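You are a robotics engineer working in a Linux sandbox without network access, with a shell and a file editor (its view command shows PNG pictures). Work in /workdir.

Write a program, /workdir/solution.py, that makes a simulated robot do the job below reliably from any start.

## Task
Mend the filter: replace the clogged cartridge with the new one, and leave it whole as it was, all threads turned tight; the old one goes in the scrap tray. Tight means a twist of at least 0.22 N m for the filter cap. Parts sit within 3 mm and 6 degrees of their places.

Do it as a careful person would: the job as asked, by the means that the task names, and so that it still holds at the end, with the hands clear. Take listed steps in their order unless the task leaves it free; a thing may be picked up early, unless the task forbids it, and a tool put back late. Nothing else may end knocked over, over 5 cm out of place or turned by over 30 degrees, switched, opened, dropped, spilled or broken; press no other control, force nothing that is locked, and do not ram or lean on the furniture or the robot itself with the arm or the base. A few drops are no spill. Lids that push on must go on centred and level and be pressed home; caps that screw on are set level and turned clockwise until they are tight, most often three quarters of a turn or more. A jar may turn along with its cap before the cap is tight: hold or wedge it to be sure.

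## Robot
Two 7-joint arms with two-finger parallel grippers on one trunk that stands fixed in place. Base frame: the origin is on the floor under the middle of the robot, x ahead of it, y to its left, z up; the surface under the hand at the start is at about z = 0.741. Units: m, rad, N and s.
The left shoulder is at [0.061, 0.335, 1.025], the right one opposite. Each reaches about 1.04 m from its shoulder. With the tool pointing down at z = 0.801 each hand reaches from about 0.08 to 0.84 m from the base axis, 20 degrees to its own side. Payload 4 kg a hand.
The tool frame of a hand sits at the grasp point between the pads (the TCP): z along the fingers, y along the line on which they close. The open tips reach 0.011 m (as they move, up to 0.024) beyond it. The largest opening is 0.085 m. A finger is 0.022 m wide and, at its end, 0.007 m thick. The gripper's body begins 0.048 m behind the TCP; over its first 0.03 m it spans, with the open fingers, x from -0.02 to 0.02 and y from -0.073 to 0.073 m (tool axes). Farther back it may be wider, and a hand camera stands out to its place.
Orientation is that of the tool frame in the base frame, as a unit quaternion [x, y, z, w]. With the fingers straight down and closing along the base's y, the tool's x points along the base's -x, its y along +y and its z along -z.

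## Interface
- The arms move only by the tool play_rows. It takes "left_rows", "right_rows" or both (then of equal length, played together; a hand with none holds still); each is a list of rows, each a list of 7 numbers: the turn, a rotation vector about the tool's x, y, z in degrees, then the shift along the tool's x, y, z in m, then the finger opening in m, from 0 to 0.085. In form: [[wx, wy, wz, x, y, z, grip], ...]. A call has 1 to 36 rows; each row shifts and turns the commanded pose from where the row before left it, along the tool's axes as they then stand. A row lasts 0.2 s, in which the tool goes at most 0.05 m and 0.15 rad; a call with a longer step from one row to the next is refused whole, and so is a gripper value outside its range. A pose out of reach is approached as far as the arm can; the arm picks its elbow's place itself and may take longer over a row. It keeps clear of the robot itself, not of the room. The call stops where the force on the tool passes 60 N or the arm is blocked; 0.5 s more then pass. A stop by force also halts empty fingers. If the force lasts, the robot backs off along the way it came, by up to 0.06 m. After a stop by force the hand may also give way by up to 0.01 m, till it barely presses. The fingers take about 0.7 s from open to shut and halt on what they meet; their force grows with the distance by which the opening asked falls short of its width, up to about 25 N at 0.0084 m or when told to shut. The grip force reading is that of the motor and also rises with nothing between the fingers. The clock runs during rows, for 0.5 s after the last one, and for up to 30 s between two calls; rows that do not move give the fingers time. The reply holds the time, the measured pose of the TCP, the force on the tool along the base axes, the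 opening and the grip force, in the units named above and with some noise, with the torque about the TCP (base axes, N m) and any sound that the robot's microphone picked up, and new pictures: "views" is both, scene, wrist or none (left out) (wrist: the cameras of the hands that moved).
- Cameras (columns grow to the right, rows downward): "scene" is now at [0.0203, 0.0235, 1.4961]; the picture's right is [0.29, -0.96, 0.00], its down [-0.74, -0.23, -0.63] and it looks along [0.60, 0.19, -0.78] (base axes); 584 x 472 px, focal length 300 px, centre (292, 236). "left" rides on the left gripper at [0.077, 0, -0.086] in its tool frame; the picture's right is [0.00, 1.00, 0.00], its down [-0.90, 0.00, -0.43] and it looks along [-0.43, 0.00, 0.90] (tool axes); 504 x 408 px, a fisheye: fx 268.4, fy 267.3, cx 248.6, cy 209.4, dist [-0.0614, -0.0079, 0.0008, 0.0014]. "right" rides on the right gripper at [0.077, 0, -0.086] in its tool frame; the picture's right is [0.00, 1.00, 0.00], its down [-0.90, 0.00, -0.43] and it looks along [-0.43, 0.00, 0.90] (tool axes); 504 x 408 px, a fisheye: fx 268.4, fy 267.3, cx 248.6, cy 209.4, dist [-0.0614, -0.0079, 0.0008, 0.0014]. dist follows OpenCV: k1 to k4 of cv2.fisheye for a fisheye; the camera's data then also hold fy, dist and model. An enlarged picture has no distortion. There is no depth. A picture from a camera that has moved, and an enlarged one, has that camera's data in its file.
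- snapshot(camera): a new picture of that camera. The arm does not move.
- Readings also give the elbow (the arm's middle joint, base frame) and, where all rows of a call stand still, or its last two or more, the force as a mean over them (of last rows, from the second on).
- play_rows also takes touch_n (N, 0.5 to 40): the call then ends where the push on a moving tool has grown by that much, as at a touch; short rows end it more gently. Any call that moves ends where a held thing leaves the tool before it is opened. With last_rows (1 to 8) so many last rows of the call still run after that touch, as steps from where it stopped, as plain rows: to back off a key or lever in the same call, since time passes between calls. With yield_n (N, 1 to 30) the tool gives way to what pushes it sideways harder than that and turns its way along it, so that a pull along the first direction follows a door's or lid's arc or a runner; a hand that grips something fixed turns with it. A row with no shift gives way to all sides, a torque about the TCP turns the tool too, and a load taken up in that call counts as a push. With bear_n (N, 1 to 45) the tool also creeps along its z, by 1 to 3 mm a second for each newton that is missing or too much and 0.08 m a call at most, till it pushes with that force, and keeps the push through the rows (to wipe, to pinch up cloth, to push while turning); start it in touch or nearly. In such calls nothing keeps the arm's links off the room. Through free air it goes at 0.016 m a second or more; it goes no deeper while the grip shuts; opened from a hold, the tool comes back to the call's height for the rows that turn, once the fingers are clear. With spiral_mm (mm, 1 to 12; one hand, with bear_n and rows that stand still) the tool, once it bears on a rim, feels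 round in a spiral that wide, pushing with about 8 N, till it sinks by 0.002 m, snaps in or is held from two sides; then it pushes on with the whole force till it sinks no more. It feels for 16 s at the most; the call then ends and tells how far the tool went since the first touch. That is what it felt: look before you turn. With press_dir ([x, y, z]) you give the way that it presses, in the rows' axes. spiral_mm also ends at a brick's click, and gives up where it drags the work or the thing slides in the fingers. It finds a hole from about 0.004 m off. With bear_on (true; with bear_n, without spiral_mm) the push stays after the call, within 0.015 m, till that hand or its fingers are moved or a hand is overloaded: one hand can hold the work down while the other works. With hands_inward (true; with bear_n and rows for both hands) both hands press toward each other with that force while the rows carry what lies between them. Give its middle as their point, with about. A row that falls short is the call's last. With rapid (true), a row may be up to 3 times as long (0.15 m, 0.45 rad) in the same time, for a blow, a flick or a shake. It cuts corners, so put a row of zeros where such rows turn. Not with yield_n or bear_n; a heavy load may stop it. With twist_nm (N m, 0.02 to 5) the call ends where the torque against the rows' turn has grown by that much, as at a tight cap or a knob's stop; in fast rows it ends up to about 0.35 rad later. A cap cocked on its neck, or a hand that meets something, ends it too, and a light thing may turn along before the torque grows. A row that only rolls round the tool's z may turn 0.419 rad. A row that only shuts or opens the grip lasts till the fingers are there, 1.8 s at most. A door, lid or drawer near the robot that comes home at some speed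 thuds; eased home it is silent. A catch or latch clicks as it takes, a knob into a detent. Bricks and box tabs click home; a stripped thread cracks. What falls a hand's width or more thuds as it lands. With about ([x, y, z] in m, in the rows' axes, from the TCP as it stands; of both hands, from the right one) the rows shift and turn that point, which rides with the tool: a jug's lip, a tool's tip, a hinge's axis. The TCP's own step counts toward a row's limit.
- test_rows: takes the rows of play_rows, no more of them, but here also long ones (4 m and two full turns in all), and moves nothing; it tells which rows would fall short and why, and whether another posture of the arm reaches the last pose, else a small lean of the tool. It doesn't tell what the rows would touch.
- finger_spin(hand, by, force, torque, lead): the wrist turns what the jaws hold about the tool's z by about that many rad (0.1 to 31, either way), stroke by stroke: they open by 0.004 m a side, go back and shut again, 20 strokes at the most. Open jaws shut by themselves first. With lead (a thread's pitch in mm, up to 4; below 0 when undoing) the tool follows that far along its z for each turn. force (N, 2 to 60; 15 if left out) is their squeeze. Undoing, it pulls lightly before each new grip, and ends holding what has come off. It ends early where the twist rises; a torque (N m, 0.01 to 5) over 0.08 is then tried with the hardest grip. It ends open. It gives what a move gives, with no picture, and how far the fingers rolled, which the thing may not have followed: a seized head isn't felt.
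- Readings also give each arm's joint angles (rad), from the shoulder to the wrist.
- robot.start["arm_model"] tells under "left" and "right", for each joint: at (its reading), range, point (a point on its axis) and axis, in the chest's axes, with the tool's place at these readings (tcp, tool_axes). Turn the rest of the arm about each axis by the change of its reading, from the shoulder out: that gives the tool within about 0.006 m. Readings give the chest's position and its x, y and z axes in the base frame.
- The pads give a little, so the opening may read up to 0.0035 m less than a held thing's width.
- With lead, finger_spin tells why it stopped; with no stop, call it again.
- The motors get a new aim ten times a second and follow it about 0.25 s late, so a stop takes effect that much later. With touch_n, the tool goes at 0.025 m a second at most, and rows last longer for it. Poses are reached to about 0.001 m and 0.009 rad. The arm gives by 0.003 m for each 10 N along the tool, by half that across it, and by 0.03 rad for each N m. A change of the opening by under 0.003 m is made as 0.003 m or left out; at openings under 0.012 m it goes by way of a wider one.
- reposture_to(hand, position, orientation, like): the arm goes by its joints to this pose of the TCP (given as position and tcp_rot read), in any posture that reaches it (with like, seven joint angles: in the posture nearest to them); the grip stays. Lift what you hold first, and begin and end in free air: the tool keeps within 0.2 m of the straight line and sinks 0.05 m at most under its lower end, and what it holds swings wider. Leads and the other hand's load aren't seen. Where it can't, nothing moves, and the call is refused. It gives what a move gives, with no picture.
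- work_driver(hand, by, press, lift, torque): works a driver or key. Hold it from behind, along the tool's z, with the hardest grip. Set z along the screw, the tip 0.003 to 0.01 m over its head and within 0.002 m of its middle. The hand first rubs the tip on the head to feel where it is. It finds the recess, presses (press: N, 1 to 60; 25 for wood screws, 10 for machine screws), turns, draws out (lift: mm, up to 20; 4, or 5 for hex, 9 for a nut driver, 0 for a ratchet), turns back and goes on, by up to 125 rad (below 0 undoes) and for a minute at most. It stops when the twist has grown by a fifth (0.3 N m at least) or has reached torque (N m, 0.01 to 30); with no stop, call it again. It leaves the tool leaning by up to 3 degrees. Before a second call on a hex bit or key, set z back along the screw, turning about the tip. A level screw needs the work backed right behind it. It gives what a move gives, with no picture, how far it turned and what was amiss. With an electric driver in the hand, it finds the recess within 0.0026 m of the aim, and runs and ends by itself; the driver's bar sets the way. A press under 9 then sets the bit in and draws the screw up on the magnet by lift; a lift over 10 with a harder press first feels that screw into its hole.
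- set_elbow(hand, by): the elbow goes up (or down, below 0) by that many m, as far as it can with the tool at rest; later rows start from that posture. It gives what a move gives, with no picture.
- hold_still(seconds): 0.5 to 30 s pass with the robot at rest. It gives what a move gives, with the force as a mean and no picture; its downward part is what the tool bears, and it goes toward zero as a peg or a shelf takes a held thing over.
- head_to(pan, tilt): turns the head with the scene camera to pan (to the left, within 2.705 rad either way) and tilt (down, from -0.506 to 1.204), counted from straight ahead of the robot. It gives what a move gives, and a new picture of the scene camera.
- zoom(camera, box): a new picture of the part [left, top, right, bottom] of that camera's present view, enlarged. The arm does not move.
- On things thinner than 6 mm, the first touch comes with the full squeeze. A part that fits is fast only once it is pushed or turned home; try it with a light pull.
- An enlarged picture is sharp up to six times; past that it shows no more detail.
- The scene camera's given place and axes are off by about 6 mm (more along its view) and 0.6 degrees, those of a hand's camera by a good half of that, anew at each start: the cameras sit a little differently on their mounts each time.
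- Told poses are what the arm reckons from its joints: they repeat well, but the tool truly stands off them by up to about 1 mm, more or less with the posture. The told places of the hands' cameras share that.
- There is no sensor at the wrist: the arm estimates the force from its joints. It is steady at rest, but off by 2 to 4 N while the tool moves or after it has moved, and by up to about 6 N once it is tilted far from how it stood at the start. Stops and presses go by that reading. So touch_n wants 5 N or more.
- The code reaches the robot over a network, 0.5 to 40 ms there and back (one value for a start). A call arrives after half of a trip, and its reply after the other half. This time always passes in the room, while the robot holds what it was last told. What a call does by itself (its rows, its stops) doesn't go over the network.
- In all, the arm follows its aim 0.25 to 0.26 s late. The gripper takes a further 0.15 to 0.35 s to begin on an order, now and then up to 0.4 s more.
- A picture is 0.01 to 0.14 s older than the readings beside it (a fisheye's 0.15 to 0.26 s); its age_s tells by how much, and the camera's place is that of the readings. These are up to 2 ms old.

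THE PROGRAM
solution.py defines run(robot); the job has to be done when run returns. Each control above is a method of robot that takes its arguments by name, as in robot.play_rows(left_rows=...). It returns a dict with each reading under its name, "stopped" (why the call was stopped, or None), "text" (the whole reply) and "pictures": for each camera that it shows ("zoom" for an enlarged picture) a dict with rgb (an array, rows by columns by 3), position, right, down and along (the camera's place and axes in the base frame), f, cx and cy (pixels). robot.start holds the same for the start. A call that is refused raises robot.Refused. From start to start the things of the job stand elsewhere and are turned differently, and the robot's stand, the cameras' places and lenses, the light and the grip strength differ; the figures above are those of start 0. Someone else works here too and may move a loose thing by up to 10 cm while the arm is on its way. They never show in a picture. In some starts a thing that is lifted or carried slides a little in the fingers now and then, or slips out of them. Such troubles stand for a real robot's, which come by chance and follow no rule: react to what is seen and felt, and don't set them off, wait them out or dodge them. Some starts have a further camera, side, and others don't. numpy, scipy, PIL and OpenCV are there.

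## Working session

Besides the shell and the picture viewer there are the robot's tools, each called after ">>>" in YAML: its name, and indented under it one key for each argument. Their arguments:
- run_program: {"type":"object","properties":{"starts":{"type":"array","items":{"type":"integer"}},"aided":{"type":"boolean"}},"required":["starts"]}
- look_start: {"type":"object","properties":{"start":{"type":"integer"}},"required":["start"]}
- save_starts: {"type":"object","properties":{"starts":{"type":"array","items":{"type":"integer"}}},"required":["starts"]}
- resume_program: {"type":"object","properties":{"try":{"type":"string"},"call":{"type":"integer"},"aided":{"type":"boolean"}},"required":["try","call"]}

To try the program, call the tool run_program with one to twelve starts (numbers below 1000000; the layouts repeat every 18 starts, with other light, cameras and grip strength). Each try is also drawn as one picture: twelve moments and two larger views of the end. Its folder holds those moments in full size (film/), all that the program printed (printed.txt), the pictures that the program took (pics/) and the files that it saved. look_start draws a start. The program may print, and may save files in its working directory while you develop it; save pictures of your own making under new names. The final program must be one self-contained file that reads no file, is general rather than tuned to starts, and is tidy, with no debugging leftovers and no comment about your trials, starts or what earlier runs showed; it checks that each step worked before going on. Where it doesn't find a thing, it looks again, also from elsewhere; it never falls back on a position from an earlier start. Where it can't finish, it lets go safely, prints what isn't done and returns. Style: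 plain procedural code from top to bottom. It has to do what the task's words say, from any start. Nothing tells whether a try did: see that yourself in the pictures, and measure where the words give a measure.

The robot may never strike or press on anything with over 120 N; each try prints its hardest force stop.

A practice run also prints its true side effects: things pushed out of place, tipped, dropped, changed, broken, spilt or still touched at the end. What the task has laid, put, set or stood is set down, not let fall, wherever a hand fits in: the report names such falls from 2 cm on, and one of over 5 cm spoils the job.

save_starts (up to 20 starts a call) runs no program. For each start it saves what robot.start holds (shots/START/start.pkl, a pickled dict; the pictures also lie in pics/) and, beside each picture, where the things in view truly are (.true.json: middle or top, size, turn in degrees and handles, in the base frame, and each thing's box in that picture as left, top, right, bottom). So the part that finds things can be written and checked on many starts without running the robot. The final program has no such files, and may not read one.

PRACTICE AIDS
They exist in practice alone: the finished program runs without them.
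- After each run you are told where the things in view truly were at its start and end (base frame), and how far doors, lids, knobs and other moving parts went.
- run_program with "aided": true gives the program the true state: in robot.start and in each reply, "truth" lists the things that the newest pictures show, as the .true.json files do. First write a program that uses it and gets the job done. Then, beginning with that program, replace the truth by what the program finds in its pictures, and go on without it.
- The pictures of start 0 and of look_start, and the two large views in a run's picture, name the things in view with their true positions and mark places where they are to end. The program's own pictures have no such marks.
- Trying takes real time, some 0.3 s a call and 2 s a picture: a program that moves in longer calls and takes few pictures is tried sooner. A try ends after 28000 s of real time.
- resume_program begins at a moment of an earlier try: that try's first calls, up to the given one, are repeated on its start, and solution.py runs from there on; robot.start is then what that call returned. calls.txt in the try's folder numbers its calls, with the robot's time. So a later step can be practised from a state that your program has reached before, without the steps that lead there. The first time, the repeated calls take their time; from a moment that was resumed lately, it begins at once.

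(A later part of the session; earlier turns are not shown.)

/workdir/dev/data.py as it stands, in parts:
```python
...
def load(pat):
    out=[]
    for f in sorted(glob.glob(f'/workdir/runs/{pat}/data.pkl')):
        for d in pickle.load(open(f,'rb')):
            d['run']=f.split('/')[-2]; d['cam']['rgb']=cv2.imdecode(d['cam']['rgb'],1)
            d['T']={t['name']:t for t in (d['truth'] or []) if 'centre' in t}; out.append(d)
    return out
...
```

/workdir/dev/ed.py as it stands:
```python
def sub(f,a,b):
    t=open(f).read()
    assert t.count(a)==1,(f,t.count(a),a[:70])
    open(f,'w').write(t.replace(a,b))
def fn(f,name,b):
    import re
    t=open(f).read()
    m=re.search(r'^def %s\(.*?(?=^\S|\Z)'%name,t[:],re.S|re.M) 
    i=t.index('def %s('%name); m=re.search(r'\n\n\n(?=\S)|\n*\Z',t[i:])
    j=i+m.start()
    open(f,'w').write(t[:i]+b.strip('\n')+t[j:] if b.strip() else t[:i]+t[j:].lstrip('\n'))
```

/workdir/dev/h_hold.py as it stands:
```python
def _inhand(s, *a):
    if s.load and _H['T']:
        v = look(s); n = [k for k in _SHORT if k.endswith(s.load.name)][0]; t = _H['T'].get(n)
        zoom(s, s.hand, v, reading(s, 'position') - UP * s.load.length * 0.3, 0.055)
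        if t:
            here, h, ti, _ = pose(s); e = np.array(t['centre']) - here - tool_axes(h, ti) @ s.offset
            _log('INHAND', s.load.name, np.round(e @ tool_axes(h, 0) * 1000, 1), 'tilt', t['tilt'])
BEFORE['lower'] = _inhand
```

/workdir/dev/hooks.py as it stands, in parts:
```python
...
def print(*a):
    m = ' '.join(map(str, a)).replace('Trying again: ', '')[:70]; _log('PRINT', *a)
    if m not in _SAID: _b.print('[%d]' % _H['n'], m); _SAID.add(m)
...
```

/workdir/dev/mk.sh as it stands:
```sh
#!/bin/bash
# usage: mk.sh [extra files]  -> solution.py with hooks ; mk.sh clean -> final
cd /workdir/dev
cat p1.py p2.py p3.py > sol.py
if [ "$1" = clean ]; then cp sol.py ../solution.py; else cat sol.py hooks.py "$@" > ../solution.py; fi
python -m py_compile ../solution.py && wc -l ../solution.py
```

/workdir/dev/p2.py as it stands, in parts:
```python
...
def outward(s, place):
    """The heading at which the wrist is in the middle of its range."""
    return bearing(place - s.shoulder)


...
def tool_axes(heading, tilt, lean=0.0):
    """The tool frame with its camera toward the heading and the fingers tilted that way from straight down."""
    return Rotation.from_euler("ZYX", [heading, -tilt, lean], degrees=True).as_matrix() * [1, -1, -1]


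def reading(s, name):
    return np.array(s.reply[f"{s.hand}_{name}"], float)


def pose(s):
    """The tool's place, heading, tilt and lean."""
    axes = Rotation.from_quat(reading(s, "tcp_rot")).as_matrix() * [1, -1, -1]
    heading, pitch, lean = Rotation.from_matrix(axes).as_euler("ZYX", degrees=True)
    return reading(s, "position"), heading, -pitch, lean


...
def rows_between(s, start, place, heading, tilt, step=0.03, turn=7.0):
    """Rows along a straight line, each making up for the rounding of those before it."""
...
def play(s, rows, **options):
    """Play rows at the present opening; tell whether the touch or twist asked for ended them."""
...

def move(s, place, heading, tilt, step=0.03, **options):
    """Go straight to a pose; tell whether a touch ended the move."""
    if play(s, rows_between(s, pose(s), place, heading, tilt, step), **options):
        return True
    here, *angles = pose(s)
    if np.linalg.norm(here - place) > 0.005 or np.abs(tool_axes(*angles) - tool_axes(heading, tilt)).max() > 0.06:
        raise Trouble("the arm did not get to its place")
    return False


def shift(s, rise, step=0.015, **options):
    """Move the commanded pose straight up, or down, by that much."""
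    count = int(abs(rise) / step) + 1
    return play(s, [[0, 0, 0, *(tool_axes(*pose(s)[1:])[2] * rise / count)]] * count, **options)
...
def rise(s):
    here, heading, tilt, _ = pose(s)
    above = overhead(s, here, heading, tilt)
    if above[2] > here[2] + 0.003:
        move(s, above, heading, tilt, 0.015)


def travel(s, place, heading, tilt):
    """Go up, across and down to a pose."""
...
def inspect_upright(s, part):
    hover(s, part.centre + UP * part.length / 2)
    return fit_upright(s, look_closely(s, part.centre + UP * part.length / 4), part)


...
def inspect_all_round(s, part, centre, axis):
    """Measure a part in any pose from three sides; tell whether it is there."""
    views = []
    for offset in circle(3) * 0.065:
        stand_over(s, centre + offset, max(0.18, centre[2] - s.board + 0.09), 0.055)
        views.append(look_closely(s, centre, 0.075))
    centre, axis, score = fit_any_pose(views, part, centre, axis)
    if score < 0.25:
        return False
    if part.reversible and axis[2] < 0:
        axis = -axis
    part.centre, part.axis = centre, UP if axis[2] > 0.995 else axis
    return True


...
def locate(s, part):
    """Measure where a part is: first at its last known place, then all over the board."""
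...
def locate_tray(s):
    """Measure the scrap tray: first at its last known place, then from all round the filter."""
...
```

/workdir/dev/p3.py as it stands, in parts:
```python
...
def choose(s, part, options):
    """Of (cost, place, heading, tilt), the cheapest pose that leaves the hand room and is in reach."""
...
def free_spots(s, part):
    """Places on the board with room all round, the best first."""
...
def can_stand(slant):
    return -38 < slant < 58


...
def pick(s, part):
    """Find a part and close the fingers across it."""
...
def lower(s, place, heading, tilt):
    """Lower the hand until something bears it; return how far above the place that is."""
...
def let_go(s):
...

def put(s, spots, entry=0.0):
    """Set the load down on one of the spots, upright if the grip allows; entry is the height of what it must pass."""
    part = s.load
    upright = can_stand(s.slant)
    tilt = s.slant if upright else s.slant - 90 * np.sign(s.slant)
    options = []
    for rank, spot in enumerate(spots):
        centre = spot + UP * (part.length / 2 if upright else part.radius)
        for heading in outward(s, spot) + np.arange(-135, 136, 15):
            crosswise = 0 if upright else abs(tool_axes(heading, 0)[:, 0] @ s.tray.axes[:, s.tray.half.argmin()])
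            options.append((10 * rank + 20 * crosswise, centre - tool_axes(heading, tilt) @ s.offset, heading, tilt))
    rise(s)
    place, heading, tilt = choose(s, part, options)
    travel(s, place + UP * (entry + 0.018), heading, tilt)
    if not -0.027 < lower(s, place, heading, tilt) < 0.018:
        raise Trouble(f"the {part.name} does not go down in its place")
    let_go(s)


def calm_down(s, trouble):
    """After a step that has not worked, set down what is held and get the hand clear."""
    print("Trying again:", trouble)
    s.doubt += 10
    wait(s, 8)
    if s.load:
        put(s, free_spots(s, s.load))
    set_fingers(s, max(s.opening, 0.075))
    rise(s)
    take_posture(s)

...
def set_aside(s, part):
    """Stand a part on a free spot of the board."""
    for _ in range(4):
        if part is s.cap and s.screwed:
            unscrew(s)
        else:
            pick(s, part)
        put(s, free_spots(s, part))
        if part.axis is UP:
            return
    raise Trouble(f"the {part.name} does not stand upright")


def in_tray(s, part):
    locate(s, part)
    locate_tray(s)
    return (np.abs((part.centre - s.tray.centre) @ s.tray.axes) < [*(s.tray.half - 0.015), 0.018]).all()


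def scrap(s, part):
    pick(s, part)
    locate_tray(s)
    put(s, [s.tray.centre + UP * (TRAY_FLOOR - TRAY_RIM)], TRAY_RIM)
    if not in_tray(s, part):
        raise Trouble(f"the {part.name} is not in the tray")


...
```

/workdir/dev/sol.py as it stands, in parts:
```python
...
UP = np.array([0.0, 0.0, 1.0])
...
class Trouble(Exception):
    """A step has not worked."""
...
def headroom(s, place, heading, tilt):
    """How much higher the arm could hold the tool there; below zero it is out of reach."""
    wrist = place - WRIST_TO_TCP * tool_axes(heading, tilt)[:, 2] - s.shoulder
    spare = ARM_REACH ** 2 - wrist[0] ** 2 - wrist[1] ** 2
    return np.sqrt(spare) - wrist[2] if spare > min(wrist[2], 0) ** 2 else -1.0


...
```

```bash
cd /workdir; f=runs/016_start6/log.txt; grep -n "TRUE.*old\[" $f | tail -4 | cut -c1-150;  grep -E "< choose" $f | sed 's/^ *//' | cut -c1-120 | sed -n '14,26p'; grep -B7 "> calm_down the arm" $f | cut -c1-260 | head -26
```

```text
181:     TRUE old[0.584, -0.116, 0.987] t0 y-113
201:       TRUE old[0.636, -0.159, 0.8] t0 y-113
1026:             TRUE cap[0.583, 0.095, 0.787] t90 y-54 old[0.637, -0.179, 0.795] t65 y-130 tray[0.633, -0.16, 0.773] t0 y-101
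1258:       TRUE bowl[0.674, -0.006, 0.84] t0 y-102 cap[0.673, -0.006, 0.89] t0 y-155 old[0.637, -0.178, 0.795] t65 y-131
< choose = ([0.5628, 0.2034, 0.7835],60.31,-35) cap[0.5603, 0.1989, 0.7716][0.03, -0.01, -1.0]
< choose = ([0.5697, 0.0958, 0.7924],-9.338,54.47) cap[0.5603, 0.1989, 0.7716][0.03, -0.01, -1.0]
< choose = ([0.5878, 0.0928, 0.7951],-9.788,-25) cap[0.5828, 0.0937, 0.787][0.99, -0.17, 0.01]
< choose = ([0.588, 0.0933, 0.796],-9.4,-25) cap[0.5829, 0.0941, 0.7878][0.99, -0.16, 0.01]
< choose = ([0.588, 0.093, 0.7966],-9.39,-25) cap[0.5829, 0.0939, 0.7884][0.99, -0.16, 0.02]
< choose = ([0.585, 0.0931, 0.7956],-9.71,-10) cap[0.583, 0.0934, 0.7867][0.99, -0.17, 0.0]
< choose = ([0.5848, 0.0933, 0.7956],-9.338,-10.23) cap[0.583, 0.0934, 0.7867][0.99, -0.17, 0.0]
< choose = ([0.587, 0.0953, 0.7964],-8.613,-20) cap[0.5829, 0.0959, 0.7879][0.99, -0.15, 0.01]
< choose = ([0.5873, 0.0929, 0.796],-9.338,-20.5) cap[0.5829, 0.0959, 0.7879][0.99, -0.15, 0.01]
< choose = ([0.5865, 0.0938, 0.7956],-9.719,-20) cap[0.5824, 0.0945, 0.7872][0.99, -0.17, 0.0]
< choose = ([0.5872, 0.0929, 0.7957],-9.338,-20.15) cap[0.5824, 0.0945, 0.7872][0.99, -0.17, 0.0]
< choose = ([0.5838, 0.0916, 0.7955],-9.177,-10) cap[0.5817, 0.0919, 0.7867][0.99, -0.16, 0.0]
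< choose = ([0.5846, 0.0944, 0.7964],20.66,-10.47) cap[0.5817, 0.0919, 0.7867][0.99, -0.16, 0.0]
          < fit_any_pose = ([0.5828, 0.0937, 0.787],[0.9854, -0.17, 0.0077],0.4334) cap[0.5825, 0.0942, 0.7885][0.99, -0.16, -0.0]
        < inspect_all_round = True cap[0.5828, 0.0937, 0.787][0.99, -0.17, 0.01]
      < locate = None cap[0.5828, 0.0937, 0.787][0.99, -0.17, 0.01]
      > choose cap ((19.78,[0.5896, 0.0925, 0.7944],-9.788,-35),(42.28,[0.5887, 0.092
      < choose = ([0.5878, 0.0928, 0.7951],-9.788,-25) cap[0.5828, 0.0937, 0.787][0.99, -0.17, 0.01]
        #310 t477.0 [0.5867, 0.0937, 0.9397] F [-2.3, 1.8, 0.9] Tz 0.09 w 0.0772  
        #311 t477.7 [0.5868, 0.0939, 0.9397] F [-2.3, 1.8, 0.9] Tz 0.1 w 0.0772  
> calm_down the arm did not get to its pla
--
          < fit_any_pose = ([0.5829, 0.0941, 0.7878],[0.9865, -0.1633, 0.0114],0.4249) cap[0.583, 0.0936, 0.7878][0.99, -0.16, 0.01]
        < inspect_all_round = True cap[0.5829, 0.0941, 0.7878][0.99, -0.16, 0.01]
      < locate = None cap[0.5829, 0.0941, 0.7878][0.99, -0.16, 0.01]
      > choose cap ((19.67,[0.5898, 0.093, 0.7952],-9.4,-35),(42.17,[0.5889, 0.0932, 
      < choose = ([0.588, 0.0933, 0.796],-9.4,-25) cap[0.5829, 0.0941, 0.7878][0.99, -0.16, 0.01]
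        #337 t508.2 [0.586, 0.0939, 0.9391] F [-1.1, 2.8, 1.0] Tz 0.12 w 0.0772  
        #338 t509.0 [0.5862, 0.094, 0.9389] F [-1.1, 2.7, 0.8] Tz 0.09 w 0.0772  
> calm_down the arm did not get to its pla
--
          < fit_any_pose = ([0.5829, 0.0939, 0.7884],[0.9865, -0.1631, 0.0171],0.4316) cap[0.5829, 0.0934, 0.7868][0.99, -0.17, 0.0]
        < inspect_all_round = True cap[0.5829, 0.0939, 0.7884][0.99, -0.16, 0.02]
      < locate = None cap[0.5829, 0.0939, 0.7884][0.99, -0.16, 0.02]
      > choose cap ((19.51,[0.5898, 0.0927, 0.7958],-9.39,-35),(42.01,[0.5889, 0.0929
      < choose = ([0.588, 0.093, 0.7966],-9.39,-25) cap[0.5829, 0.0939, 0.7884][0.99, -0.16, 0.02]
        #364 t538.5 [0.5866, 0.0951, 0.9389] F [-1.5, 1.2, 1.9] Tz 0.11 w 0.0772  
        #365 t539.2 [0.5866, 0.0948, 0.9395] F [-1.5, 0.4, 1.3] Tz 0.15 w 0.0772  
> calm_down the arm did not get to its pla
```

View /workdir/runs/016_start6/film.png

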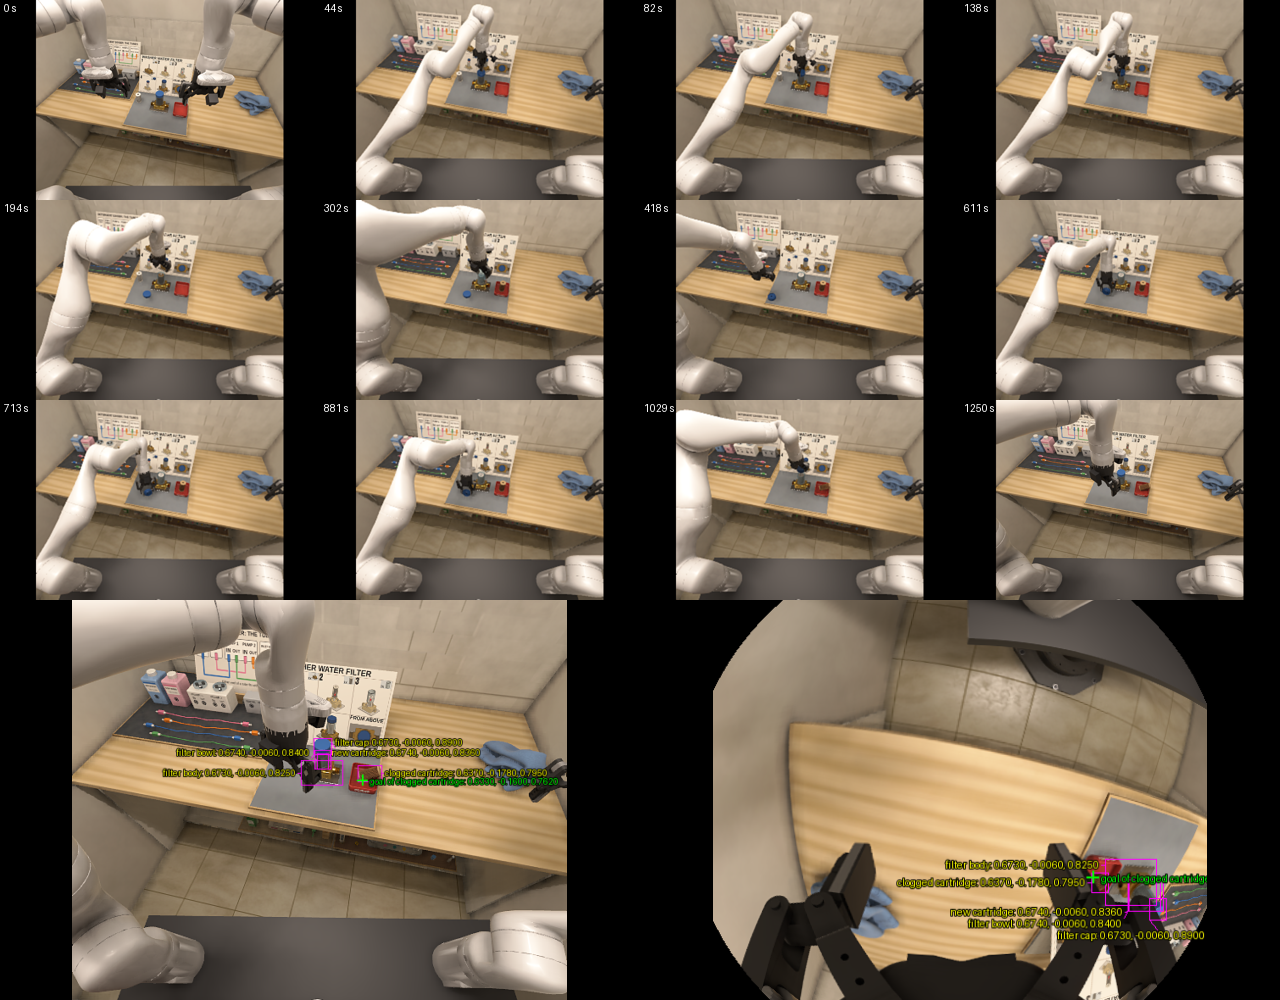

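```bash
cd /workdir; f=runs/016_start6/log.txt; sed -n '992,1027p' $f | sed 's/^ *//' | cut -c1-140 | grep -v "^>"; grep -n "heard" $f | sed 's/  */ /g' | cut -c1-140
```

```text
TRUE cap[0.582, 0.095, 0.787] t90 y81
#632 t887.9 [0.5974, 0.1147, 0.9383] F [0.4, 1.1, 0.2] Tz -0.16 w 0.0848  
#634 t889.1 [0.4978, 0.169, 0.9388] F [0.5, 0.5, 0.7] Tz -0.35 w 0.0848  
#635 t890.0 [0.4981, 0.1694, 0.9383] F [0.6, 0.7, 0.2] Tz -0.31 w 0.0848  
#637 t891.4 [0.503, 0.0654, 0.9384] F [0.6, 1.1, -0.5] Tz -0.25 w 0.0848  
#638 t892.3 [0.5032, 0.0656, 0.9386] F [0.1, 1.3, -1.4] Tz -0.27 w 0.0848  
< fit_any_pose = ([0.5824, 0.0941, 0.7874],[0.9873, -0.1581, 0.0136],0.4258) cap[0.5829, 0.0941, 0.7874][0.99, -0.16, 0.0]
< inspect_all_round = True cap[0.5824, 0.0941, 0.7874][0.99, -0.16, 0.01]
< locate = None cap[0.5824, 0.0941, 0.7874][0.99, -0.16, 0.01]
< choose = ([0.5855, 0.0936, 0.7961],-9.097,-15) cap[0.5824, 0.0941, 0.7874][0.99, -0.16, 0.01]
#641 t896.0 [0.5862, 0.0936, 0.9387] F [-2.5, 1.3, 1.9] Tz 0.12 w 0.0767  
#642 t897.6 [0.585, 0.0944, 0.8505] F [-1.2, 0.9, 1.5] Tz 0.11 w 0.0767  
#643 t900.3 [0.5849, 0.0933, 0.7964] F [-0.9, 2.2, 2.9] Tz 0.12 w 0.0767  
#644 t902.1 [0.5851, 0.0933, 0.7969] F [-1.0, 2.2, 3.0] Tz 0.14 w 0.0567  
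#645 t904.6 [0.5851, 0.0929, 0.9408] F [-1.1, 0.4, -1.2] Tz -0.25 w 0.0567  
< choose = ([0.5801, 0.0919, 0.7966],-144.3,-15.88) cap[0.5824, 0.0941, 0.7874][0.99, -0.16, 0.01]
#647 t909.1 [0.5801, 0.0916, 0.9412] F [-0.6, 1.6, 0.4] Tz -0.2 w 0.0567  
#648 t911.1 [0.5796, 0.0923, 0.8142] F [-0.9, 3.6, 0.5] Tz -0.27 w 0.0567  
#649 t913.3 [0.5798, 0.0916, 0.7966] F [0.0, 1.8, 0.7] Tz -0.13 w 0.0567 STOP 
#650 t914.0 [0.5803, 0.0915, 0.7966] F [-2.3, 2.5, 5.1] Tz -0.14 w 0.0567  
#651 t914.7 [0.5802, 0.0914, 0.7966] F [-1.1, 1.8, 1.5] Tz -0.15 w 0.0567  
< lower = 1.457e-05
#652 t916.2 [0.5802, 0.0914, 0.7966] F [-1.1, 1.8, 1.2] Tz -0.13 w 0.0767  
#653 t918.8 [0.5802, 0.0919, 0.9395] F [0.3, 2.2, -0.9] Tz -0.36 w 0.0767  
< put = None
#654 t923.1 [0.597, 0.1132, 0.9382] F [1.0, 0.6, -0.7] Tz -0.26 w 0.0848  
TRUE cap[0.583, 0.095, 0.787] t90 y-54 old[0.637, -0.179, 0.795] t65 y-130 tray[0.633, -0.16, 0.773] t0 y-101
#655 t924.0 [0.597, 0.1129, 0.9384] F [0.5, 0.9, -0.9] Tz -0.33 w 0.0848  
336: #211 t340.0 [0.5925, 0.0793, 0.941] F [-0.1, 2.8, -0.9] Tz -0.33 w 0.0 >> ['heard: thud']
```

```bash
cd /workdir/dev; cat > t11.py <<'E'
from data import *
D=load('016_start6')
last=None
for d in D:
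    t=d['T'].get('clogged cartridge')
    if t and d['n']>560 and d['n']<670: print(d['n'],t['centre'],t['tilt'],end=' | ')
E
python t11.py; echo; awk '/#61[5-9] |#62[0-9] |#63[01] |< choose/ && NR>960 && NR<993' ../runs/016_start6/log.txt | sed 's/^ *//' | cut -c1-100
```

```text
562 [0.636, -0.159, 0.8] 0 | 563 [0.636, -0.159, 0.8] 0 | 565 [0.636, -0.159, 0.8] 0 | 566 [0.636, -0.159, 0.8] 0 | 574 [0.636, -0.159, 0.8] 0 | 575 [0.636, -0.159, 0.8] 0 | 577 [0.636, -0.159, 0.8] 0 | 578 [0.636, -0.159, 0.8] 0 | 580 [0.636, -0.159, 0.8] 0 | 581 [0.636, -0.159, 0.8] 0 | 583 [0.636, -0.159, 0.8] 0 | 584 [0.636, -0.159, 0.8] 0 | 586 [0.636, -0.159, 0.8] 0 | 587 [0.636, -0.159, 0.8] 0 | 589 [0.636, -0.159, 0.8] 0 | 590 [0.636, -0.159, 0.8] 0 | 592 [0.636, -0.159, 0.8] 0 | 593 [0.636, -0.159, 0.8] 0 | 609 [0.636, -0.159, 0.8] 0 | 610 [0.636, -0.159, 0.8] 0 | 612 [0.636, -0.159, 0.8] 0 | 613 [0.636, -0.159, 0.8] 0 | 615 [0.636, -0.159, 0.8] 0 | 616 [0.636, -0.159, 0.8] 0 | 632 [0.636, -0.159, 0.8] 0 | 633 [0.636, -0.159, 0.8] 0 | 635 [0.636, -0.159, 0.8] 0 | 636 [0.636, -0.159, 0.8] 0 | 638 [0.636, -0.159, 0.8] 0 | 639 [0.636, -0.159, 0.8] 0 | 655 [0.637, -0.179, 0.795] 65 | 656 [0.637, -0.179, 0.795] 65 | 658 [0.637, -0.179, 0.795] 65 | 659 [0.637, -0.179, 0.795] 65 | 661 [0.637, -0.179, 0.795] 65 | 662 [0.637, -0.179, 0.795] 65 | 
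#615 t862.5 [0.5026, 0.0654, 0.9386] F [-0.5, 1.9, -0.4] Tz -0.32 w 0.0853  
< choose = ([0.5838, 0.0884, 0.7961],-9.362,-15) cap[0.5807, 0.089, 0.7874][0.99, -0.16, 0.01]
#618 t866.4 [0.5837, 0.0881, 0.9387] F [-1.5, 1.1, 1.3] Tz -0.1 w 0.0772  
#619 t867.9 [0.5842, 0.0895, 0.8506] F [-1.5, 2.2, 2.1] Tz -0.03 w 0.0772  
#620 t870.6 [0.5834, 0.0885, 0.7957] F [-0.7, 1.6, 2.1] Tz 0.16 w 0.0772  
#621 t872.4 [0.5835, 0.0882, 0.7972] F [-3.1, 0.6, 3.9] Tz 0.0 w 0.0567  
#622 t874.9 [0.5841, 0.0878, 0.9398] F [-2.0, 1.6, -0.9] Tz -0.02 w 0.0567  
< choose = ([0.5854, 0.0932, 0.7969],-9.338,-15.15) cap[0.5807, 0.089, 0.7874][0.99, -0.16, 0.01]
#624 t875.6 [0.5849, 0.0925, 0.9413] F [-2.0, 1.3, -0.2] Tz 0.04 w 0.0567  
#625 t877.6 [0.586, 0.0934, 0.8146] F [-0.8, 1.9, 2.1] Tz -0.03 w 0.0567  
#626 t879.8 [0.5857, 0.0936, 0.7972] F [-1.8, 1.8, 2.6] Tz 0.11 w 0.0567 STOP 
#627 t880.5 [0.5857, 0.0936, 0.7972] F [-2.8, 2.3, 5.9] Tz 0.12 w 0.0567  
#628 t881.2 [0.5858, 0.0936, 0.7972] F [-1.7, 1.8, 2.8] Tz 0.12 w 0.0567  
#629 t882.7 [0.5857, 0.0936, 0.7972] F [-1.8, 1.8, 2.3] Tz 0.1 w 0.0767  
#630 t885.2 [0.5859, 0.0939, 0.9394] F [-1.3, 1.8, -1.2] Tz -0.2 w 0.0767  
#631 t887.0 [0.5972, 0.1154, 0.938] F [-0.2, 0.7, 0.6] Tz -0.25 w 0.0848  
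```

```bash
cd /workdir; ls runs/016_start6; grep -E "^ *(309|310|311|312|313)\b" runs/016_start6/calls.txt | cut -c1-400; cat > dev/t12.py <<'E'
import sol,numpy as np
from types import SimpleNamespace as NS
s=NS(shoulder=np.array([0.06,0.33,1.025]))
for t in (-35,-25,-20,-15): print(t,sol.headroom(s,np.array([0.5878,0.0928,0.9397]),-9.8,t))
E
cd dev; python t12.py
```

```text
calls.txt
data.pkl
film
film.png
log.txt
pics
printed.txt
solution.py
309 474.2 s test_rows
310 477.0 s play_rows
311 477.7 s play_rows
312 479.9 s play_rows
313 480.8 s play_rows
-35 -1.0
-25 0.0015811813786931472
-20 0.06388896974858072
-15 0.11229524792796924
```

```bash
cd /workdir/dev; python - <<'E'
from ed import *
fn('p2.py','move','''
def move(s, place, heading, tilt, step=0.03, **options):
    """Go straight to a pose; tell whether a touch ended the move."""
    for _ in range(3):
        if play(s, rows_between(s, pose(s), place, heading, tilt, step), **options):
            return True
        here, *angles = pose(s)
        if np.linalg.norm(here - place) < 0.005 and np.abs(tool_axes(*angles) - tool_axes(heading, tilt)).max() < 0.06:
            return False
        if np.linalg.norm(reading(s, "wrist_force")) > 10:
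            break
    raise Trouble("the arm did not get to its place")
''')
fn('p3.py','put','''
def put(s, spots, entry=0.0):
    """Set the load down on one of the spots, upright if the grip allows; entry is the height of what it must pass."""
    part = s.load
    upright = can_stand(s.slant)
    tilt = s.slant if upright else s.slant - 90 * np.sign(s.slant)
    options = []
    for rank, spot in enumerate(spots):
        centre = spot + UP * (part.length / 2 if upright else part.radius)
        for roll in range(-135, 136, 15) if upright else (-105, -90, -75, 75, 90, 105):
            heading = outward(s, spot) + roll
            options.append((10 * rank, centre - tool_axes(heading, tilt) @ s.offset, heading, tilt))
    rise(s)
    place, heading, tilt = choose(s, part, options)
    travel(s, place + UP * (entry + 0.018), heading, tilt)
    if not -0.027 < lower(s, place, heading, tilt) < 0.018:
        raise Trouble(f"the {part.name} does not go down in its place")
    let_go(s)


def pick_upright(s, part):
    """Pick a part up from above; if it has fallen over or leaves no room for that, first stand it on a free spot."""
    for _ in range(5):
        pick(s, part)
        if part.axis is UP and -3 < s.slant < 33:
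            return
        put(s, free_spots(s, part))
    raise Trouble(f"the {part.name} does not stand upright")
''')
sub('p3.py','''    for _ in range(4):
        pick(s, part)
        if part.axis is UP and 5 < s.slant < 30:
            break
        put(s, free_spots(s, part))
    else:
        raise Trouble(f"the {part.name} does not stand upright")
''','''    pick_upright(s, part)
''')
sub('p3.py','''def scrap(s, part):
    pick(s, part)''','''def scrap(s, part):
    pick_upright(s, part)''')
fn('p3.py','in_tray','''
def in_tray(s, part):
    """Whether a part stands or lies on the tray's floor."""
    locate(s, part)
    locate_tray(s)
    inside = np.abs((part.centre - s.tray.centre) @ s.tray.axes) < [*(s.tray.half - 0.015), 0.018]
    return inside.all() and (part.axis is UP or part.axis[2] < 0.1)
''')
sub('p2.py','''    part.centre, part.axis = centre, UP if axis[2] > 0.995 else axis
    return True''','''    part.centre, part.axis = centre, UP if axis[2] > 0.993 else axis
    if part.axis is UP:
        inspect_upright(s, part)
    return True''')
E
./mk.sh h_hold.py
```

```text
1113 ../solution.py
```

>>> run_program:
  starts: [0,2,3,4,8,9,15,16,17,25,43,61]
  aided: true

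```text
start 0: the program ran to its end; ended at 589 s after 399 calls; force stops 0; side effects: none; picture: runs/017_start0/film.png
truly, at the start (base frame, m): new cartridge middle [0.57, 0.248, 0.788], turned -20.0 degrees; filter bowl middle [0.544, 0.115, 0.832], turned -89.0 degrees; filter cap middle [0.544, 0.115, 0.881], turned -89.0 degrees; clogged cartridge middle [0.544, 0.115, 0.828], turned -89.0 degrees; scrap tray top [0.536, -0.043, 0.754], turned -89.0 degrees; scrap tray middle [0.536, -0.043, 0.765], turned -89.0 degrees; filter body middle [0.544, 0.115, 0.817], turned -89.0 degrees; filter work board middle [0.604, 0.116, 0.745], turned -89.0 degrees
truly, at the end (base frame, m): new cartridge middle [0.544, 0.116, 0.828], turned -36.0 degrees; filter bowl middle [0.544, 0.116, 0.832], turned -89.0 degrees; filter cap middle [0.543, 0.115, 0.881], turned 1.0 degrees; clogged cartridge middle [0.539, -0.043, 0.792], turned -109.0 degrees; scrap tray top [0.536, -0.043, 0.754], turned -89.0 degrees; filter body middle [0.543, 0.115, 0.817], turned -90.0 degrees; scrap tray middle [0.536, -0.043, 0.765], turned -89.0 degrees; filter work board middle [0.604, 0.116, 0.745], turned -89.0 degrees; filter leaflet middle [0.773, 0.118, 0.882], turned -89.0 degrees
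[397] The filter is mended.
calls 399 time 588.8 hand left cpu 6

start 2: the program ran to its end; ended at 497 s after 300 calls; force stops 0; side effects: none; picture: runs/017_start2/film.png
truly, at the start (base frame, m): new cartridge middle [0.415, 0.283, 0.789], turned 57.0 degrees; filter bowl middle [0.494, 0.106, 0.833], turned -80.0 degrees; filter cap middle [0.494, 0.106, 0.882], turned -80.0 degrees; clogged cartridge middle [0.494, 0.106, 0.829], turned -80.0 degrees; scrap tray top [0.511, -0.052, 0.755], turned -80.0 degrees; scrap tray middle [0.511, -0.052, 0.766], turned -80.0 degrees; filter body middle [0.494, 0.106, 0.818], turned -80.0 degrees; green coupling middle [0.499, 0.429, 0.759], turned -115.0 degrees; filter work board middle [0.554, 0.116, 0.746], turned -80.0 degrees
truly, at the end (base frame, m): new cartridge middle [0.495, 0.105, 0.829], turned 36.0 degrees; filter bowl middle [0.494, 0.104, 0.833], turned -81.0 degrees; filter cap middle [0.495, 0.105, 0.882], turned 167.0 degrees; clogged cartridge middle [0.512, -0.052, 0.793], turned -92.0 degrees; scrap tray top [0.512, -0.052, 0.755], turned -80.0 degrees; filter body middle [0.495, 0.105, 0.818], turned -80.0 degrees; scrap tray middle [0.512, -0.052, 0.766], turned -80.0 degrees; filter work board middle [0.554, 0.116, 0.746], turned -80.0 degrees; filter leaflet middle [0.72, 0.144, 0.883], turned -80.0 degrees
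[298] The filter is mended.
calls 300 time 497.2 hand left cpu 6

start 3: the program ran to its end; ended at 564 s after 364 calls; force stops 0; side effects: none; picture: runs/017_start3/film.png
truly, at the start (base frame, m): new cartridge middle [0.583, 0.283, 0.789], turned 156.0 degrees; filter bowl middle [0.524, 0.073, 0.833], turned -87.0 degrees; filter cap middle [0.524, 0.073, 0.882], turned -87.0 degrees; clogged cartridge middle [0.524, 0.073, 0.829], turned -87.0 degrees; scrap tray top [0.521, -0.086, 0.755], turned -87.0 degrees; scrap tray middle [0.521, -0.086, 0.766], turned -87.0 degrees; filter body middle [0.524, 0.073, 0.818], turned -87.0 degrees; filter work board middle [0.584, 0.076, 0.746], turned -87.0 degrees; filter leaflet middle [0.752, 0.084, 0.883], turned -87.0 degrees; green coupling middle [0.567, 0.393, 0.759], turned -122.0 degrees
truly, at the end (base frame, m): new cartridge middle [0.523, 0.073, 0.829], turned 131.0 degrees; filter bowl middle [0.523, 0.074, 0.833], turned -88.0 degrees; filter cap middle [0.523, 0.074, 0.882], turned -175.0 degrees; clogged cartridge middle [0.523, -0.086, 0.793], turned -100.0 degrees; scrap tray top [0.521, -0.085, 0.755], turned -87.0 degrees; filter body middle [0.523, 0.074, 0.818], turned -88.0 degrees; scrap tray middle [0.521, -0.085, 0.766], turned -87.0 degrees; filter work board middle [0.583, 0.076, 0.746], turned -87.0 degrees; filter leaflet middle [0.752, 0.084, 0.883], turned -87.0 degrees
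[362] The filter is mended.
calls 364 time 564.0 hand left cpu 6

start 4: the program ran to its end; ended at 515 s after 304 calls; force stops 0; side effects: none; picture: runs/017_start4/film.png
truly, at the start (base frame, m): new cartridge middle [0.66, -0.117, 0.795], turned 79.0 degrees; filter bowl middle [0.557, -0.153, 0.839], turned -105.0 degrees; filter cap middle [0.557, -0.153, 0.889], turned -105.0 degrees; clogged cartridge middle [0.557, -0.153, 0.835], turned -105.0 degrees; scrap tray top [0.508, -0.303, 0.761], turned -105.0 degrees; scrap tray middle [0.508, -0.303, 0.772], turned -105.0 degrees; green coupling middle [0.694, 0.14, 0.765], turned -139.0 degrees; filter body middle [0.557, -0.153, 0.824], turned -105.0 degrees; filter work board middle [0.615, -0.168, 0.752], turned -105.0 degrees; orange coupling middle [0.785, 0.116, 0.765], turned -135.0 degrees; blue coupling middle [0.755, 0.186, 0.765], turned -107.0 degrees; filter leaflet middle [0.778, -0.21, 0.889], turned -105.0 degrees
truly, at the end (base frame, m): new cartridge middle [0.556, -0.153, 0.835], turned 79.0 degrees; filter bowl middle [0.557, -0.154, 0.839], turned -104.0 degrees; filter cap middle [0.557, -0.153, 0.889], turned 169.0 degrees; clogged cartridge middle [0.51, -0.303, 0.799], turned -121.0 degrees; scrap tray top [0.508, -0.303, 0.761], turned -105.0 degrees; scrap tray middle [0.508, -0.303, 0.772], turned -105.0 degrees; filter body middle [0.557, -0.153, 0.824], turned -105.0 degrees; filter work board middle [0.615, -0.168, 0.752], turned -105.0 degrees; filter leaflet middle [0.778, -0.21, 0.889], turned -105.0 degrees
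[302] The filter is mended.
calls 304 time 514.7 hand right cpu 6

start 8: the program ran to its end; ended at 508 s after 307 calls; force stops 0; side effects: none; picture: runs/017_start8/film.png
truly, at the start (base frame, m): new cartridge middle [0.479, 0.139, 0.788], turned -103.0 degrees; filter bowl middle [0.434, -0.049, 0.832], turned -88.0 degrees; filter cap middle [0.434, -0.049, 0.882], turned -88.0 degrees; clogged cartridge middle [0.434, -0.049, 0.828], turned -88.0 degrees; scrap tray top [0.431, -0.207, 0.754], turned -88.0 degrees; filter body middle [0.434, -0.049, 0.818], turned -88.0 degrees; green coupling middle [0.48, 0.271, 0.758], turned -122.0 degrees; filter leaflet middle [0.663, -0.039, 0.883], turned -88.0 degrees; filter work board middle [0.494, -0.046, 0.746], turned -88.0 degrees; orange coupling middle [0.574, 0.275, 0.758], turned -118.0 degrees; blue coupling middle [0.525, 0.333, 0.758], turned -90.0 degrees; scrap tray middle [0.431, -0.207, 0.765], turned -88.0 degrees; pink coupling middle [0.619, 0.337, 0.758], turned -90.0 degrees; inlet block middle [0.738, 0.319, 0.789], turned -88.0 degrees
truly, at the end (base frame, m): new cartridge middle [0.434, -0.05, 0.828], turned -114.0 degrees; filter bowl middle [0.434, -0.049, 0.832], turned -87.0 degrees; filter cap middle [0.434, -0.049, 0.882], turned -174.0 degrees; clogged cartridge middle [0.433, -0.205, 0.792], turned -108.0 degrees; scrap tray top [0.431, -0.207, 0.754], turned -88.0 degrees; scrap tray middle [0.431, -0.207, 0.765], turned -88.0 degrees; filter body middle [0.434, -0.049, 0.818], turned -88.0 degrees; filter leaflet middle [0.663, -0.039, 0.883], turned -88.0 degrees; green tube middle [0.472, 0.483, 0.754]; filter work board middle [0.494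, -0.046, 0.746], turned -88.0 degrees; blue coupling middle [0.525, 0.333, 0.758], turned -90.0 degrees; orange tube middle [0.566, 0.487, 0.754]; green coupling middle [0.463, 0.696, 0.758], turned -86.0 degrees; green coupling middle [0.48, 0.271, 0.758], turned -122.0 degrees; orange coupling middle [0.556, 0.7, 0.758], turned -87.0 degrees
[305] The filter is mended.
calls 307 time 507.9 hand right cpu 6

start 9: the program ran to its end; ended at 508 s after 304 calls; force stops 0; side effects: none; picture: runs/017_start9/film.png
truly, at the start (base frame, m): new cartridge middle [0.726, 0.171, 0.784], turned 66.0 degrees; filter bowl middle [0.64, 0.019, 0.828], turned -95.0 degrees; filter cap middle [0.64, 0.019, 0.878], turned -95.0 degrees; clogged cartridge middle [0.64, 0.019, 0.824], turned -95.0 degrees; scrap tray top [0.616, -0.138, 0.75], turned -95.0 degrees; scrap tray middle [0.616, -0.138, 0.761], turned -95.0 degrees
truly, at the end (base frame, m): new cartridge middle [0.64, 0.018, 0.824], turned 50.0 degrees; filter bowl middle [0.64, 0.018, 0.828], turned -95.0 degrees; filter cap middle [0.64, 0.018, 0.878], turned 179.0 degrees; clogged cartridge middle [0.617, -0.137, 0.788], turned -107.0 degrees; scrap tray top [0.616, -0.138, 0.75], turned -95.0 degrees; filter body middle [0.64, 0.018, 0.813], turned -95.0 degrees; scrap tray middle [0.616, -0.138, 0.761], turned -95.0 degrees
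[302] The filter is mended.
calls 304 time 507.9 hand left cpu 6

start 15: the program ran to its end; ended at 529 s after 339 calls; force stops 0; side effects: none; picture: runs/017_start15/film.png
truly, at the start (base frame, m): new cartridge middle [0.502, 0.202, 0.778], turned -15.0 degrees; filter bowl middle [0.553, 0.062, 0.822], turned -88.0 degrees; filter cap middle [0.553, 0.062, 0.871], turned -88.0 degrees; clogged cartridge middle [0.553, 0.062, 0.818], turned -88.0 degrees; scrap tray top [0.548, -0.096, 0.744], turned -88.0 degrees; scrap tray middle [0.548, -0.096, 0.755], turned -88.0 degrees; filter body middle [0.553, 0.062, 0.807], turned -88.0 degrees; green coupling middle [0.602, 0.381, 0.748], turned -123.0 degrees; filter work board middle [0.613, 0.064, 0.735], turned -88.0 degrees; orange coupling middle [0.696, 0.384, 0.748], turned -119.0 degrees; blue coupling middle [0.647, 0.442, 0.748], turned -90.0 degrees; filter leaflet middle [0.781, 0.069, 0.872], turned -88.0 degrees
truly, at the end (base frame, m): new cartridge middle [0.552, 0.061, 0.818], turned -28.0 degrees; filter bowl middle [0.552, 0.061, 0.822], turned -89.0 degrees; filter cap middle [0.552, 0.061, 0.871], turned 161.0 degrees; clogged cartridge middle [0.55, -0.096, 0.782], turned -101.0 degrees; scrap tray top [0.548, -0.096, 0.744], turned -88.0 degrees; filter body middle [0.552, 0.061, 0.807], turned -89.0 degrees; scrap tray middle [0.548, -0.096, 0.755], turned -88.0 degrees; filter work board middle [0.613, 0.064, 0.735], turned -88.0 degrees
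[337] The filter is mended.
calls 339 time 529.0 hand left cpu 6

start 16: the program ran to its end; ended at 726 s after 520 calls; force stops 0; side effects: none; picture: runs/017_start16/film.png
truly, at the start (base frame, m): new cartridge middle [0.684, 0.175, 0.778], turned 72.0 degrees; filter bowl middle [0.654, -0.001, 0.822], turned -96.0 degrees; filter cap middle [0.654, -0.001, 0.872], turned -96.0 degrees; clogged cartridge middle [0.654, -0.001, 0.818], turned -96.0 degrees; scrap tray top [0.629, -0.158, 0.744], turned -96.0 degrees; scrap tray middle [0.629, -0.158, 0.755], turned -96.0 degrees
truly, at the end (base frame, m): new cartridge middle [0.654, -0.001, 0.818], turned 56.0 degrees; filter bowl middle [0.653, -0.001, 0.822], turned -88.0 degrees; filter cap middle [0.653, -0.001, 0.872], turned 79.0 degrees; clogged cartridge middle [0.632, -0.158, 0.782], turned -114.0 degrees; scrap tray top [0.629, -0.158, 0.744], turned -96.0 degrees; filter body middle [0.653, -0.001, 0.808], turned -96.0 degrees
[266] the cap is tight but not home
[518] The filter is mended.
calls 520 time 725.7 hand left cpu 7

start 17: the program ran to its end; ended at 510 s after 304 calls; force stops 0; side effects: none; picture: runs/017_start17/film.png
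truly, at the start (base frame, m): new cartridge middle [0.507, 0.235, 0.778], turned -126.0 degrees; filter bowl middle [0.526, 0.125, 0.822], turned -81.0 degrees; filter cap middle [0.526, 0.125, 0.872], turned -81.0 degrees; clogged cartridge middle [0.526, 0.125, 0.818], turned -81.0 degrees; scrap tray top [0.54, -0.033, 0.744], turned -81.0 degrees; scrap tray middle [0.54, -0.033, 0.755], turned -81.0 degrees; filter body middle [0.526, 0.125, 0.808], turned -81.0 degrees; green coupling middle [0.537, 0.447, 0.748], turned -116.0 degrees; blue coupling middle [0.575, 0.514, 0.748], turned -84.0 degrees; orange coupling middle [0.63, 0.461, 0.748], turned -112.0 degrees; filter work board middle [0.585, 0.134, 0.736], turned -81.0 degrees
truly, at the end (base frame, m): new cartridge middle [0.528, 0.124, 0.818], turned -138.0 degrees; filter bowl middle [0.526, 0.124, 0.822], turned -81.0 degrees; filter cap middle [0.527, 0.124, 0.872], turned -162.0 degrees; clogged cartridge middle [0.542, -0.033, 0.782], turned -94.0 degrees; scrap tray top [0.54, -0.033, 0.744], turned -81.0 degrees; filter body middle [0.527, 0.124, 0.808], turned -81.0 degrees; scrap tray middle [0.54, -0.033, 0.755], turned -81.0 degrees; filter work board middle [0.585, 0.134, 0.736], turned -81.0 degrees; filter leaflet middle [0.752, 0.159, 0.873], turned -81.0 degrees
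[302] The filter is mended.
calls 304 time 510.4 hand left cpu 6

start 25: the program ran to its end; ended at 590 s after 389 calls; force stops 0; side effects: none; picture: runs/017_start25/film.png
truly, at the start (base frame, m): new cartridge middle [0.496, 0.206, 0.788], turned -19.0 degrees; filter bowl middle [0.502, -0.016, 0.832], turned -100.0 degrees; filter cap middle [0.502, -0.016, 0.882], turned -100.0 degrees; clogged cartridge middle [0.502, -0.016, 0.828], turned -100.0 degrees; scrap tray top [0.466, -0.17, 0.754], turned -100.0 degrees; scrap tray middle [0.466, -0.17, 0.765], turned -100.0 degrees; filter body middle [0.502, -0.016, 0.817], turned -100.0 degrees; filter leaflet middle [0.728, -0.055, 0.883], turned -100.0 degrees; filter work board middle [0.561, -0.026, 0.745], turned -100.0 degrees; green coupling middle [0.614, 0.287, 0.758], turned -134.0 degrees; blue coupling middle [0.67, 0.338, 0.758], turned -102.0 degrees; orange coupling middle [0.706, 0.271, 0.758], turned -130.0 degrees
truly, at the end (base frame, m): new cartridge middle [0.502, -0.017, 0.828], turned -42.0 degrees; filter bowl middle [0.502, -0.017, 0.832], turned -99.0 degrees; filter cap middle [0.501, -0.016, 0.882], turned -179.0 degrees; clogged cartridge middle [0.468, -0.171, 0.792], turned -112.0 degrees; scrap tray top [0.466, -0.17, 0.754], turned -100.0 degrees; filter body middle [0.501, -0.016, 0.817], turned -100.0 degrees; scrap tray middle [0.466, -0.17, 0.765], turned -100.0 degrees; filter work board middle [0.561, -0.026, 0.745], turned -100.0 degrees
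[387] The filter is mended.
calls 389 time 589.5 hand left cpu 6

start 43: the program ran to its end; ended at 600 s after 429 calls; force stops 0; side effects: none; picture: runs/017_start43/film.png
truly, at the start (base frame, m): new cartridge middle [0.496, 0.206, 0.794], turned -19.0 degrees; filter bowl middle [0.502, -0.016, 0.838], turned -100.0 degrees; filter cap middle [0.502, -0.016, 0.888], turned -100.0 degrees; clogged cartridge middle [0.502, -0.016, 0.834], turned -100.0 degrees; scrap tray top [0.466, -0.17, 0.76], turned -100.0 degrees; scrap tray middle [0.466, -0.17, 0.771], turned -100.0 degrees; filter body middle [0.502, -0.016, 0.823], turned -100.0 degrees; filter leaflet middle [0.728, -0.055, 0.888], turned -100.0 degrees; green coupling middle [0.614, 0.287, 0.764], turned -134.0 degrees; filter work board middle [0.561, -0.026, 0.751], turned -100.0 degrees; orange coupling middle [0.706, 0.271, 0.764], turned -130.0 degrees; blue coupling middle [0.67, 0.338, 0.764], turned -102.0 degrees
truly, at the end (base frame, m): new cartridge middle [0.502, -0.015, 0.834], turned -42.0 degrees; filter bowl middle [0.501, -0.016, 0.838], turned -99.0 degrees; filter cap middle [0.502, -0.016, 0.888], turned 176.0 degrees; clogged cartridge middle [0.468, -0.171, 0.798], turned -112.0 degrees; scrap tray top [0.466, -0.17, 0.76], turned -100.0 degrees; filter body middle [0.502, -0.016, 0.823], turned -100.0 degrees; scrap tray middle [0.466, -0.17, 0.771], turned -100.0 degrees; filter work board middle [0.561, -0.026, 0.751], turned -100.0 degrees
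[427] The filter is mended.
calls 429 time 600.3 hand left cpu 6

start 61: the program ran to its end; ended at 511 s after 300 calls; force stops 0; side effects: none; picture: runs/017_start61/film.png
truly, at the start (base frame, m): new cartridge middle [0.496, 0.206, 0.792], turned -19.0 degrees; filter bowl middle [0.502, -0.016, 0.836], turned -100.0 degrees; filter cap middle [0.502, -0.016, 0.885], turned -100.0 degrees; clogged cartridge middle [0.502, -0.016, 0.832], turned -100.0 degrees; scrap tray top [0.466, -0.17, 0.758], turned -100.0 degrees; scrap tray middle [0.466, -0.17, 0.769], turned -100.0 degrees; filter body middle [0.502, -0.016, 0.821], turned -100.0 degrees; filter work board middle [0.561, -0.026, 0.749], turned -100.0 degrees; filter leaflet middle [0.728, -0.055, 0.886], turned -100.0 degrees; green coupling middle [0.614, 0.287, 0.762], turned -134.0 degrees; orange coupling middle [0.706, 0.271, 0.762], turned -130.0 degrees; blue coupling middle [0.67, 0.338, 0.762], turned -102.0 degrees
truly, at the end (base frame, m): new cartridge middle [0.503, -0.016, 0.832], turned -42.0 degrees; filter bowl middle [0.501, -0.016, 0.836], turned -101.0 degrees; filter cap middle [0.502, -0.016, 0.885], turned 175.0 degrees; clogged cartridge middle [0.468, -0.171, 0.796], turned -113.0 degrees; scrap tray top [0.466, -0.17, 0.758], turned -100.0 degrees; filter body middle [0.502, -0.016, 0.821], turned -100.0 degrees; scrap tray middle [0.466, -0.17, 0.769], turned -100.0 degrees; filter work board middle [0.561, -0.026, 0.749], turned -100.0 degrees
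[298] The filter is mended.
calls 300 time 511.4 hand left cpu 6
```

```bash
cd /workdir/dev; python ev.py 017 | grep -v "is mended"
```

```text
== 017_start0
== 017_start15
== 017_start16
  #266 the cap is tight but not home
== 017_start17
== 017_start2
== 017_start25
== 017_start3
== 017_start4
== 017_start43
== 017_start61
== 017_start8
== 017_start9
```

```bash
cd /workdir/dev; cat > sc.py <<'E'
import sys,glob,re
for r in sorted(glob.glob('/workdir/runs/%s*'%sys.argv[1])):
    out=[];on=False;intw=False;w=0;cur=None;tight=False;last=None
    for l in open(r+'/log.txt'):
        l=l.strip()
        if l.startswith('> screw_on'): on=True; out.append('\n   S:'); k=0
        if not on:
            if l.startswith('< touch_cap') and out: out.append('top%+.1f'%((float(l.split()[3])-top)*1000))
            if l.startswith('< gauge ['): top=eval(l[8:l.index(']')+1])[2]+0.1045
            continue
        if l.startswith('> touch_cap') or l.startswith('> calm'): on=False
        if l.startswith('#'):
            w2=float(re.search(r' w ([\d.]+)',l)[1])
            if w>0.07 and w2<0.06: k+=1; out.append('|')
            w=w2
        if l.startswith('< twist'):
            v=float(l.split()[3])
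            if k==0: idle=v; out.append('idle%.2f'%v)
            else: out.append('%d'%round((v-idle)*100))
    print(r.split('/')[-1],' '.join(out).replace('\n   S:','S:',1))
E
python sc.py 017; python sc.py 01[456]
```

```text
017_start0 S: idle-0.15 | | | | 31 24 23 12 6 13 18 8 6 6 | | | | 23 7 8 5 9 0 21 17 16 13 | | 13 17 75 top-0.0
017_start15 S: idle0.00 | | | | | | 17 23 10 6 13 6 -4 8 7 13 | | | 60 top+0.1
017_start16 S: idle-0.20 | 41 34 34 37 46 top+5.7 
   S: idle-0.17 | | 35 13 13 5 5 10 10 17 22 29 | 26 19 11 14 18 25 22 22 24 36 | | | | 19 2 -4 1 -2 -3 9 21 28 23 | | 77 top-0.0
017_start17 S: idle0.10 | | | | | | | | | 37 55 top-0.4
017_start2 S: idle-0.15 | | | | | | | | | 46 top-0.4
017_start25 S: idle-0.14 | | | 19 18 5 3 7 6 25 15 15 11 | 10 13 10 31 30 14 15 9 16 10 | | | | | | 36 56 top+0.0
017_start3 S: idle-0.03 | | | | | | | 4 -10 9 0 -5 -23 -9 -2 -6 -2 | | 12 19 21 29 44 45 71 top-0.5
017_start4 S: idle0.04 | | | | | | | | | 43 72 top-0.3
017_start43 S: idle-0.01 | -1 10 -6 8 7 12 -5 5 7 -5 | | | | 0 4 3 -18 12 3 1 4 -3 -5 | -12 3 -3 5 3 5 -2 -7 -16 -17 | | | | | 66 top+0.3
017_start61 S: idle-0.07 | | | | | | | | | 55 top-0.1
017_start8 S: idle0.01 | | | | | | | | | 32 42 61 top+0.3
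017_start9 S: idle0.02 | | | | | | | | | 25 62 top+0.1
014_start20 S: idle0.17 | | | | | | | | | 39 36 25 28 17 24 22 21 24 34 | 44 63 top-0.1
014_start23 S: idle0.05 | | | | | | | | | 14 40 49 top-0.4
015_start12 
015_start5 S: idle-0.01 | | | | | 6 12 -3 11 12 17 13 13 11 6 | | | | 21 17 15 10 19 -12 24 19 -10 47 top-0.3
015_start6 
015_start7 S: idle0.01 | | | | | | 16 -5 -2 5 9 7 5 1 -7 14 | | | 25 15 31 33 35 22 30 59 top+0.1
016_start12 
016_start13 S: idle0.04 | | | | | | | | | 30 40 44 59 top+0.1
016_start6 S: idle-0.24 | | | | | | | | | 14 37 43 45 55 top+0.1
```

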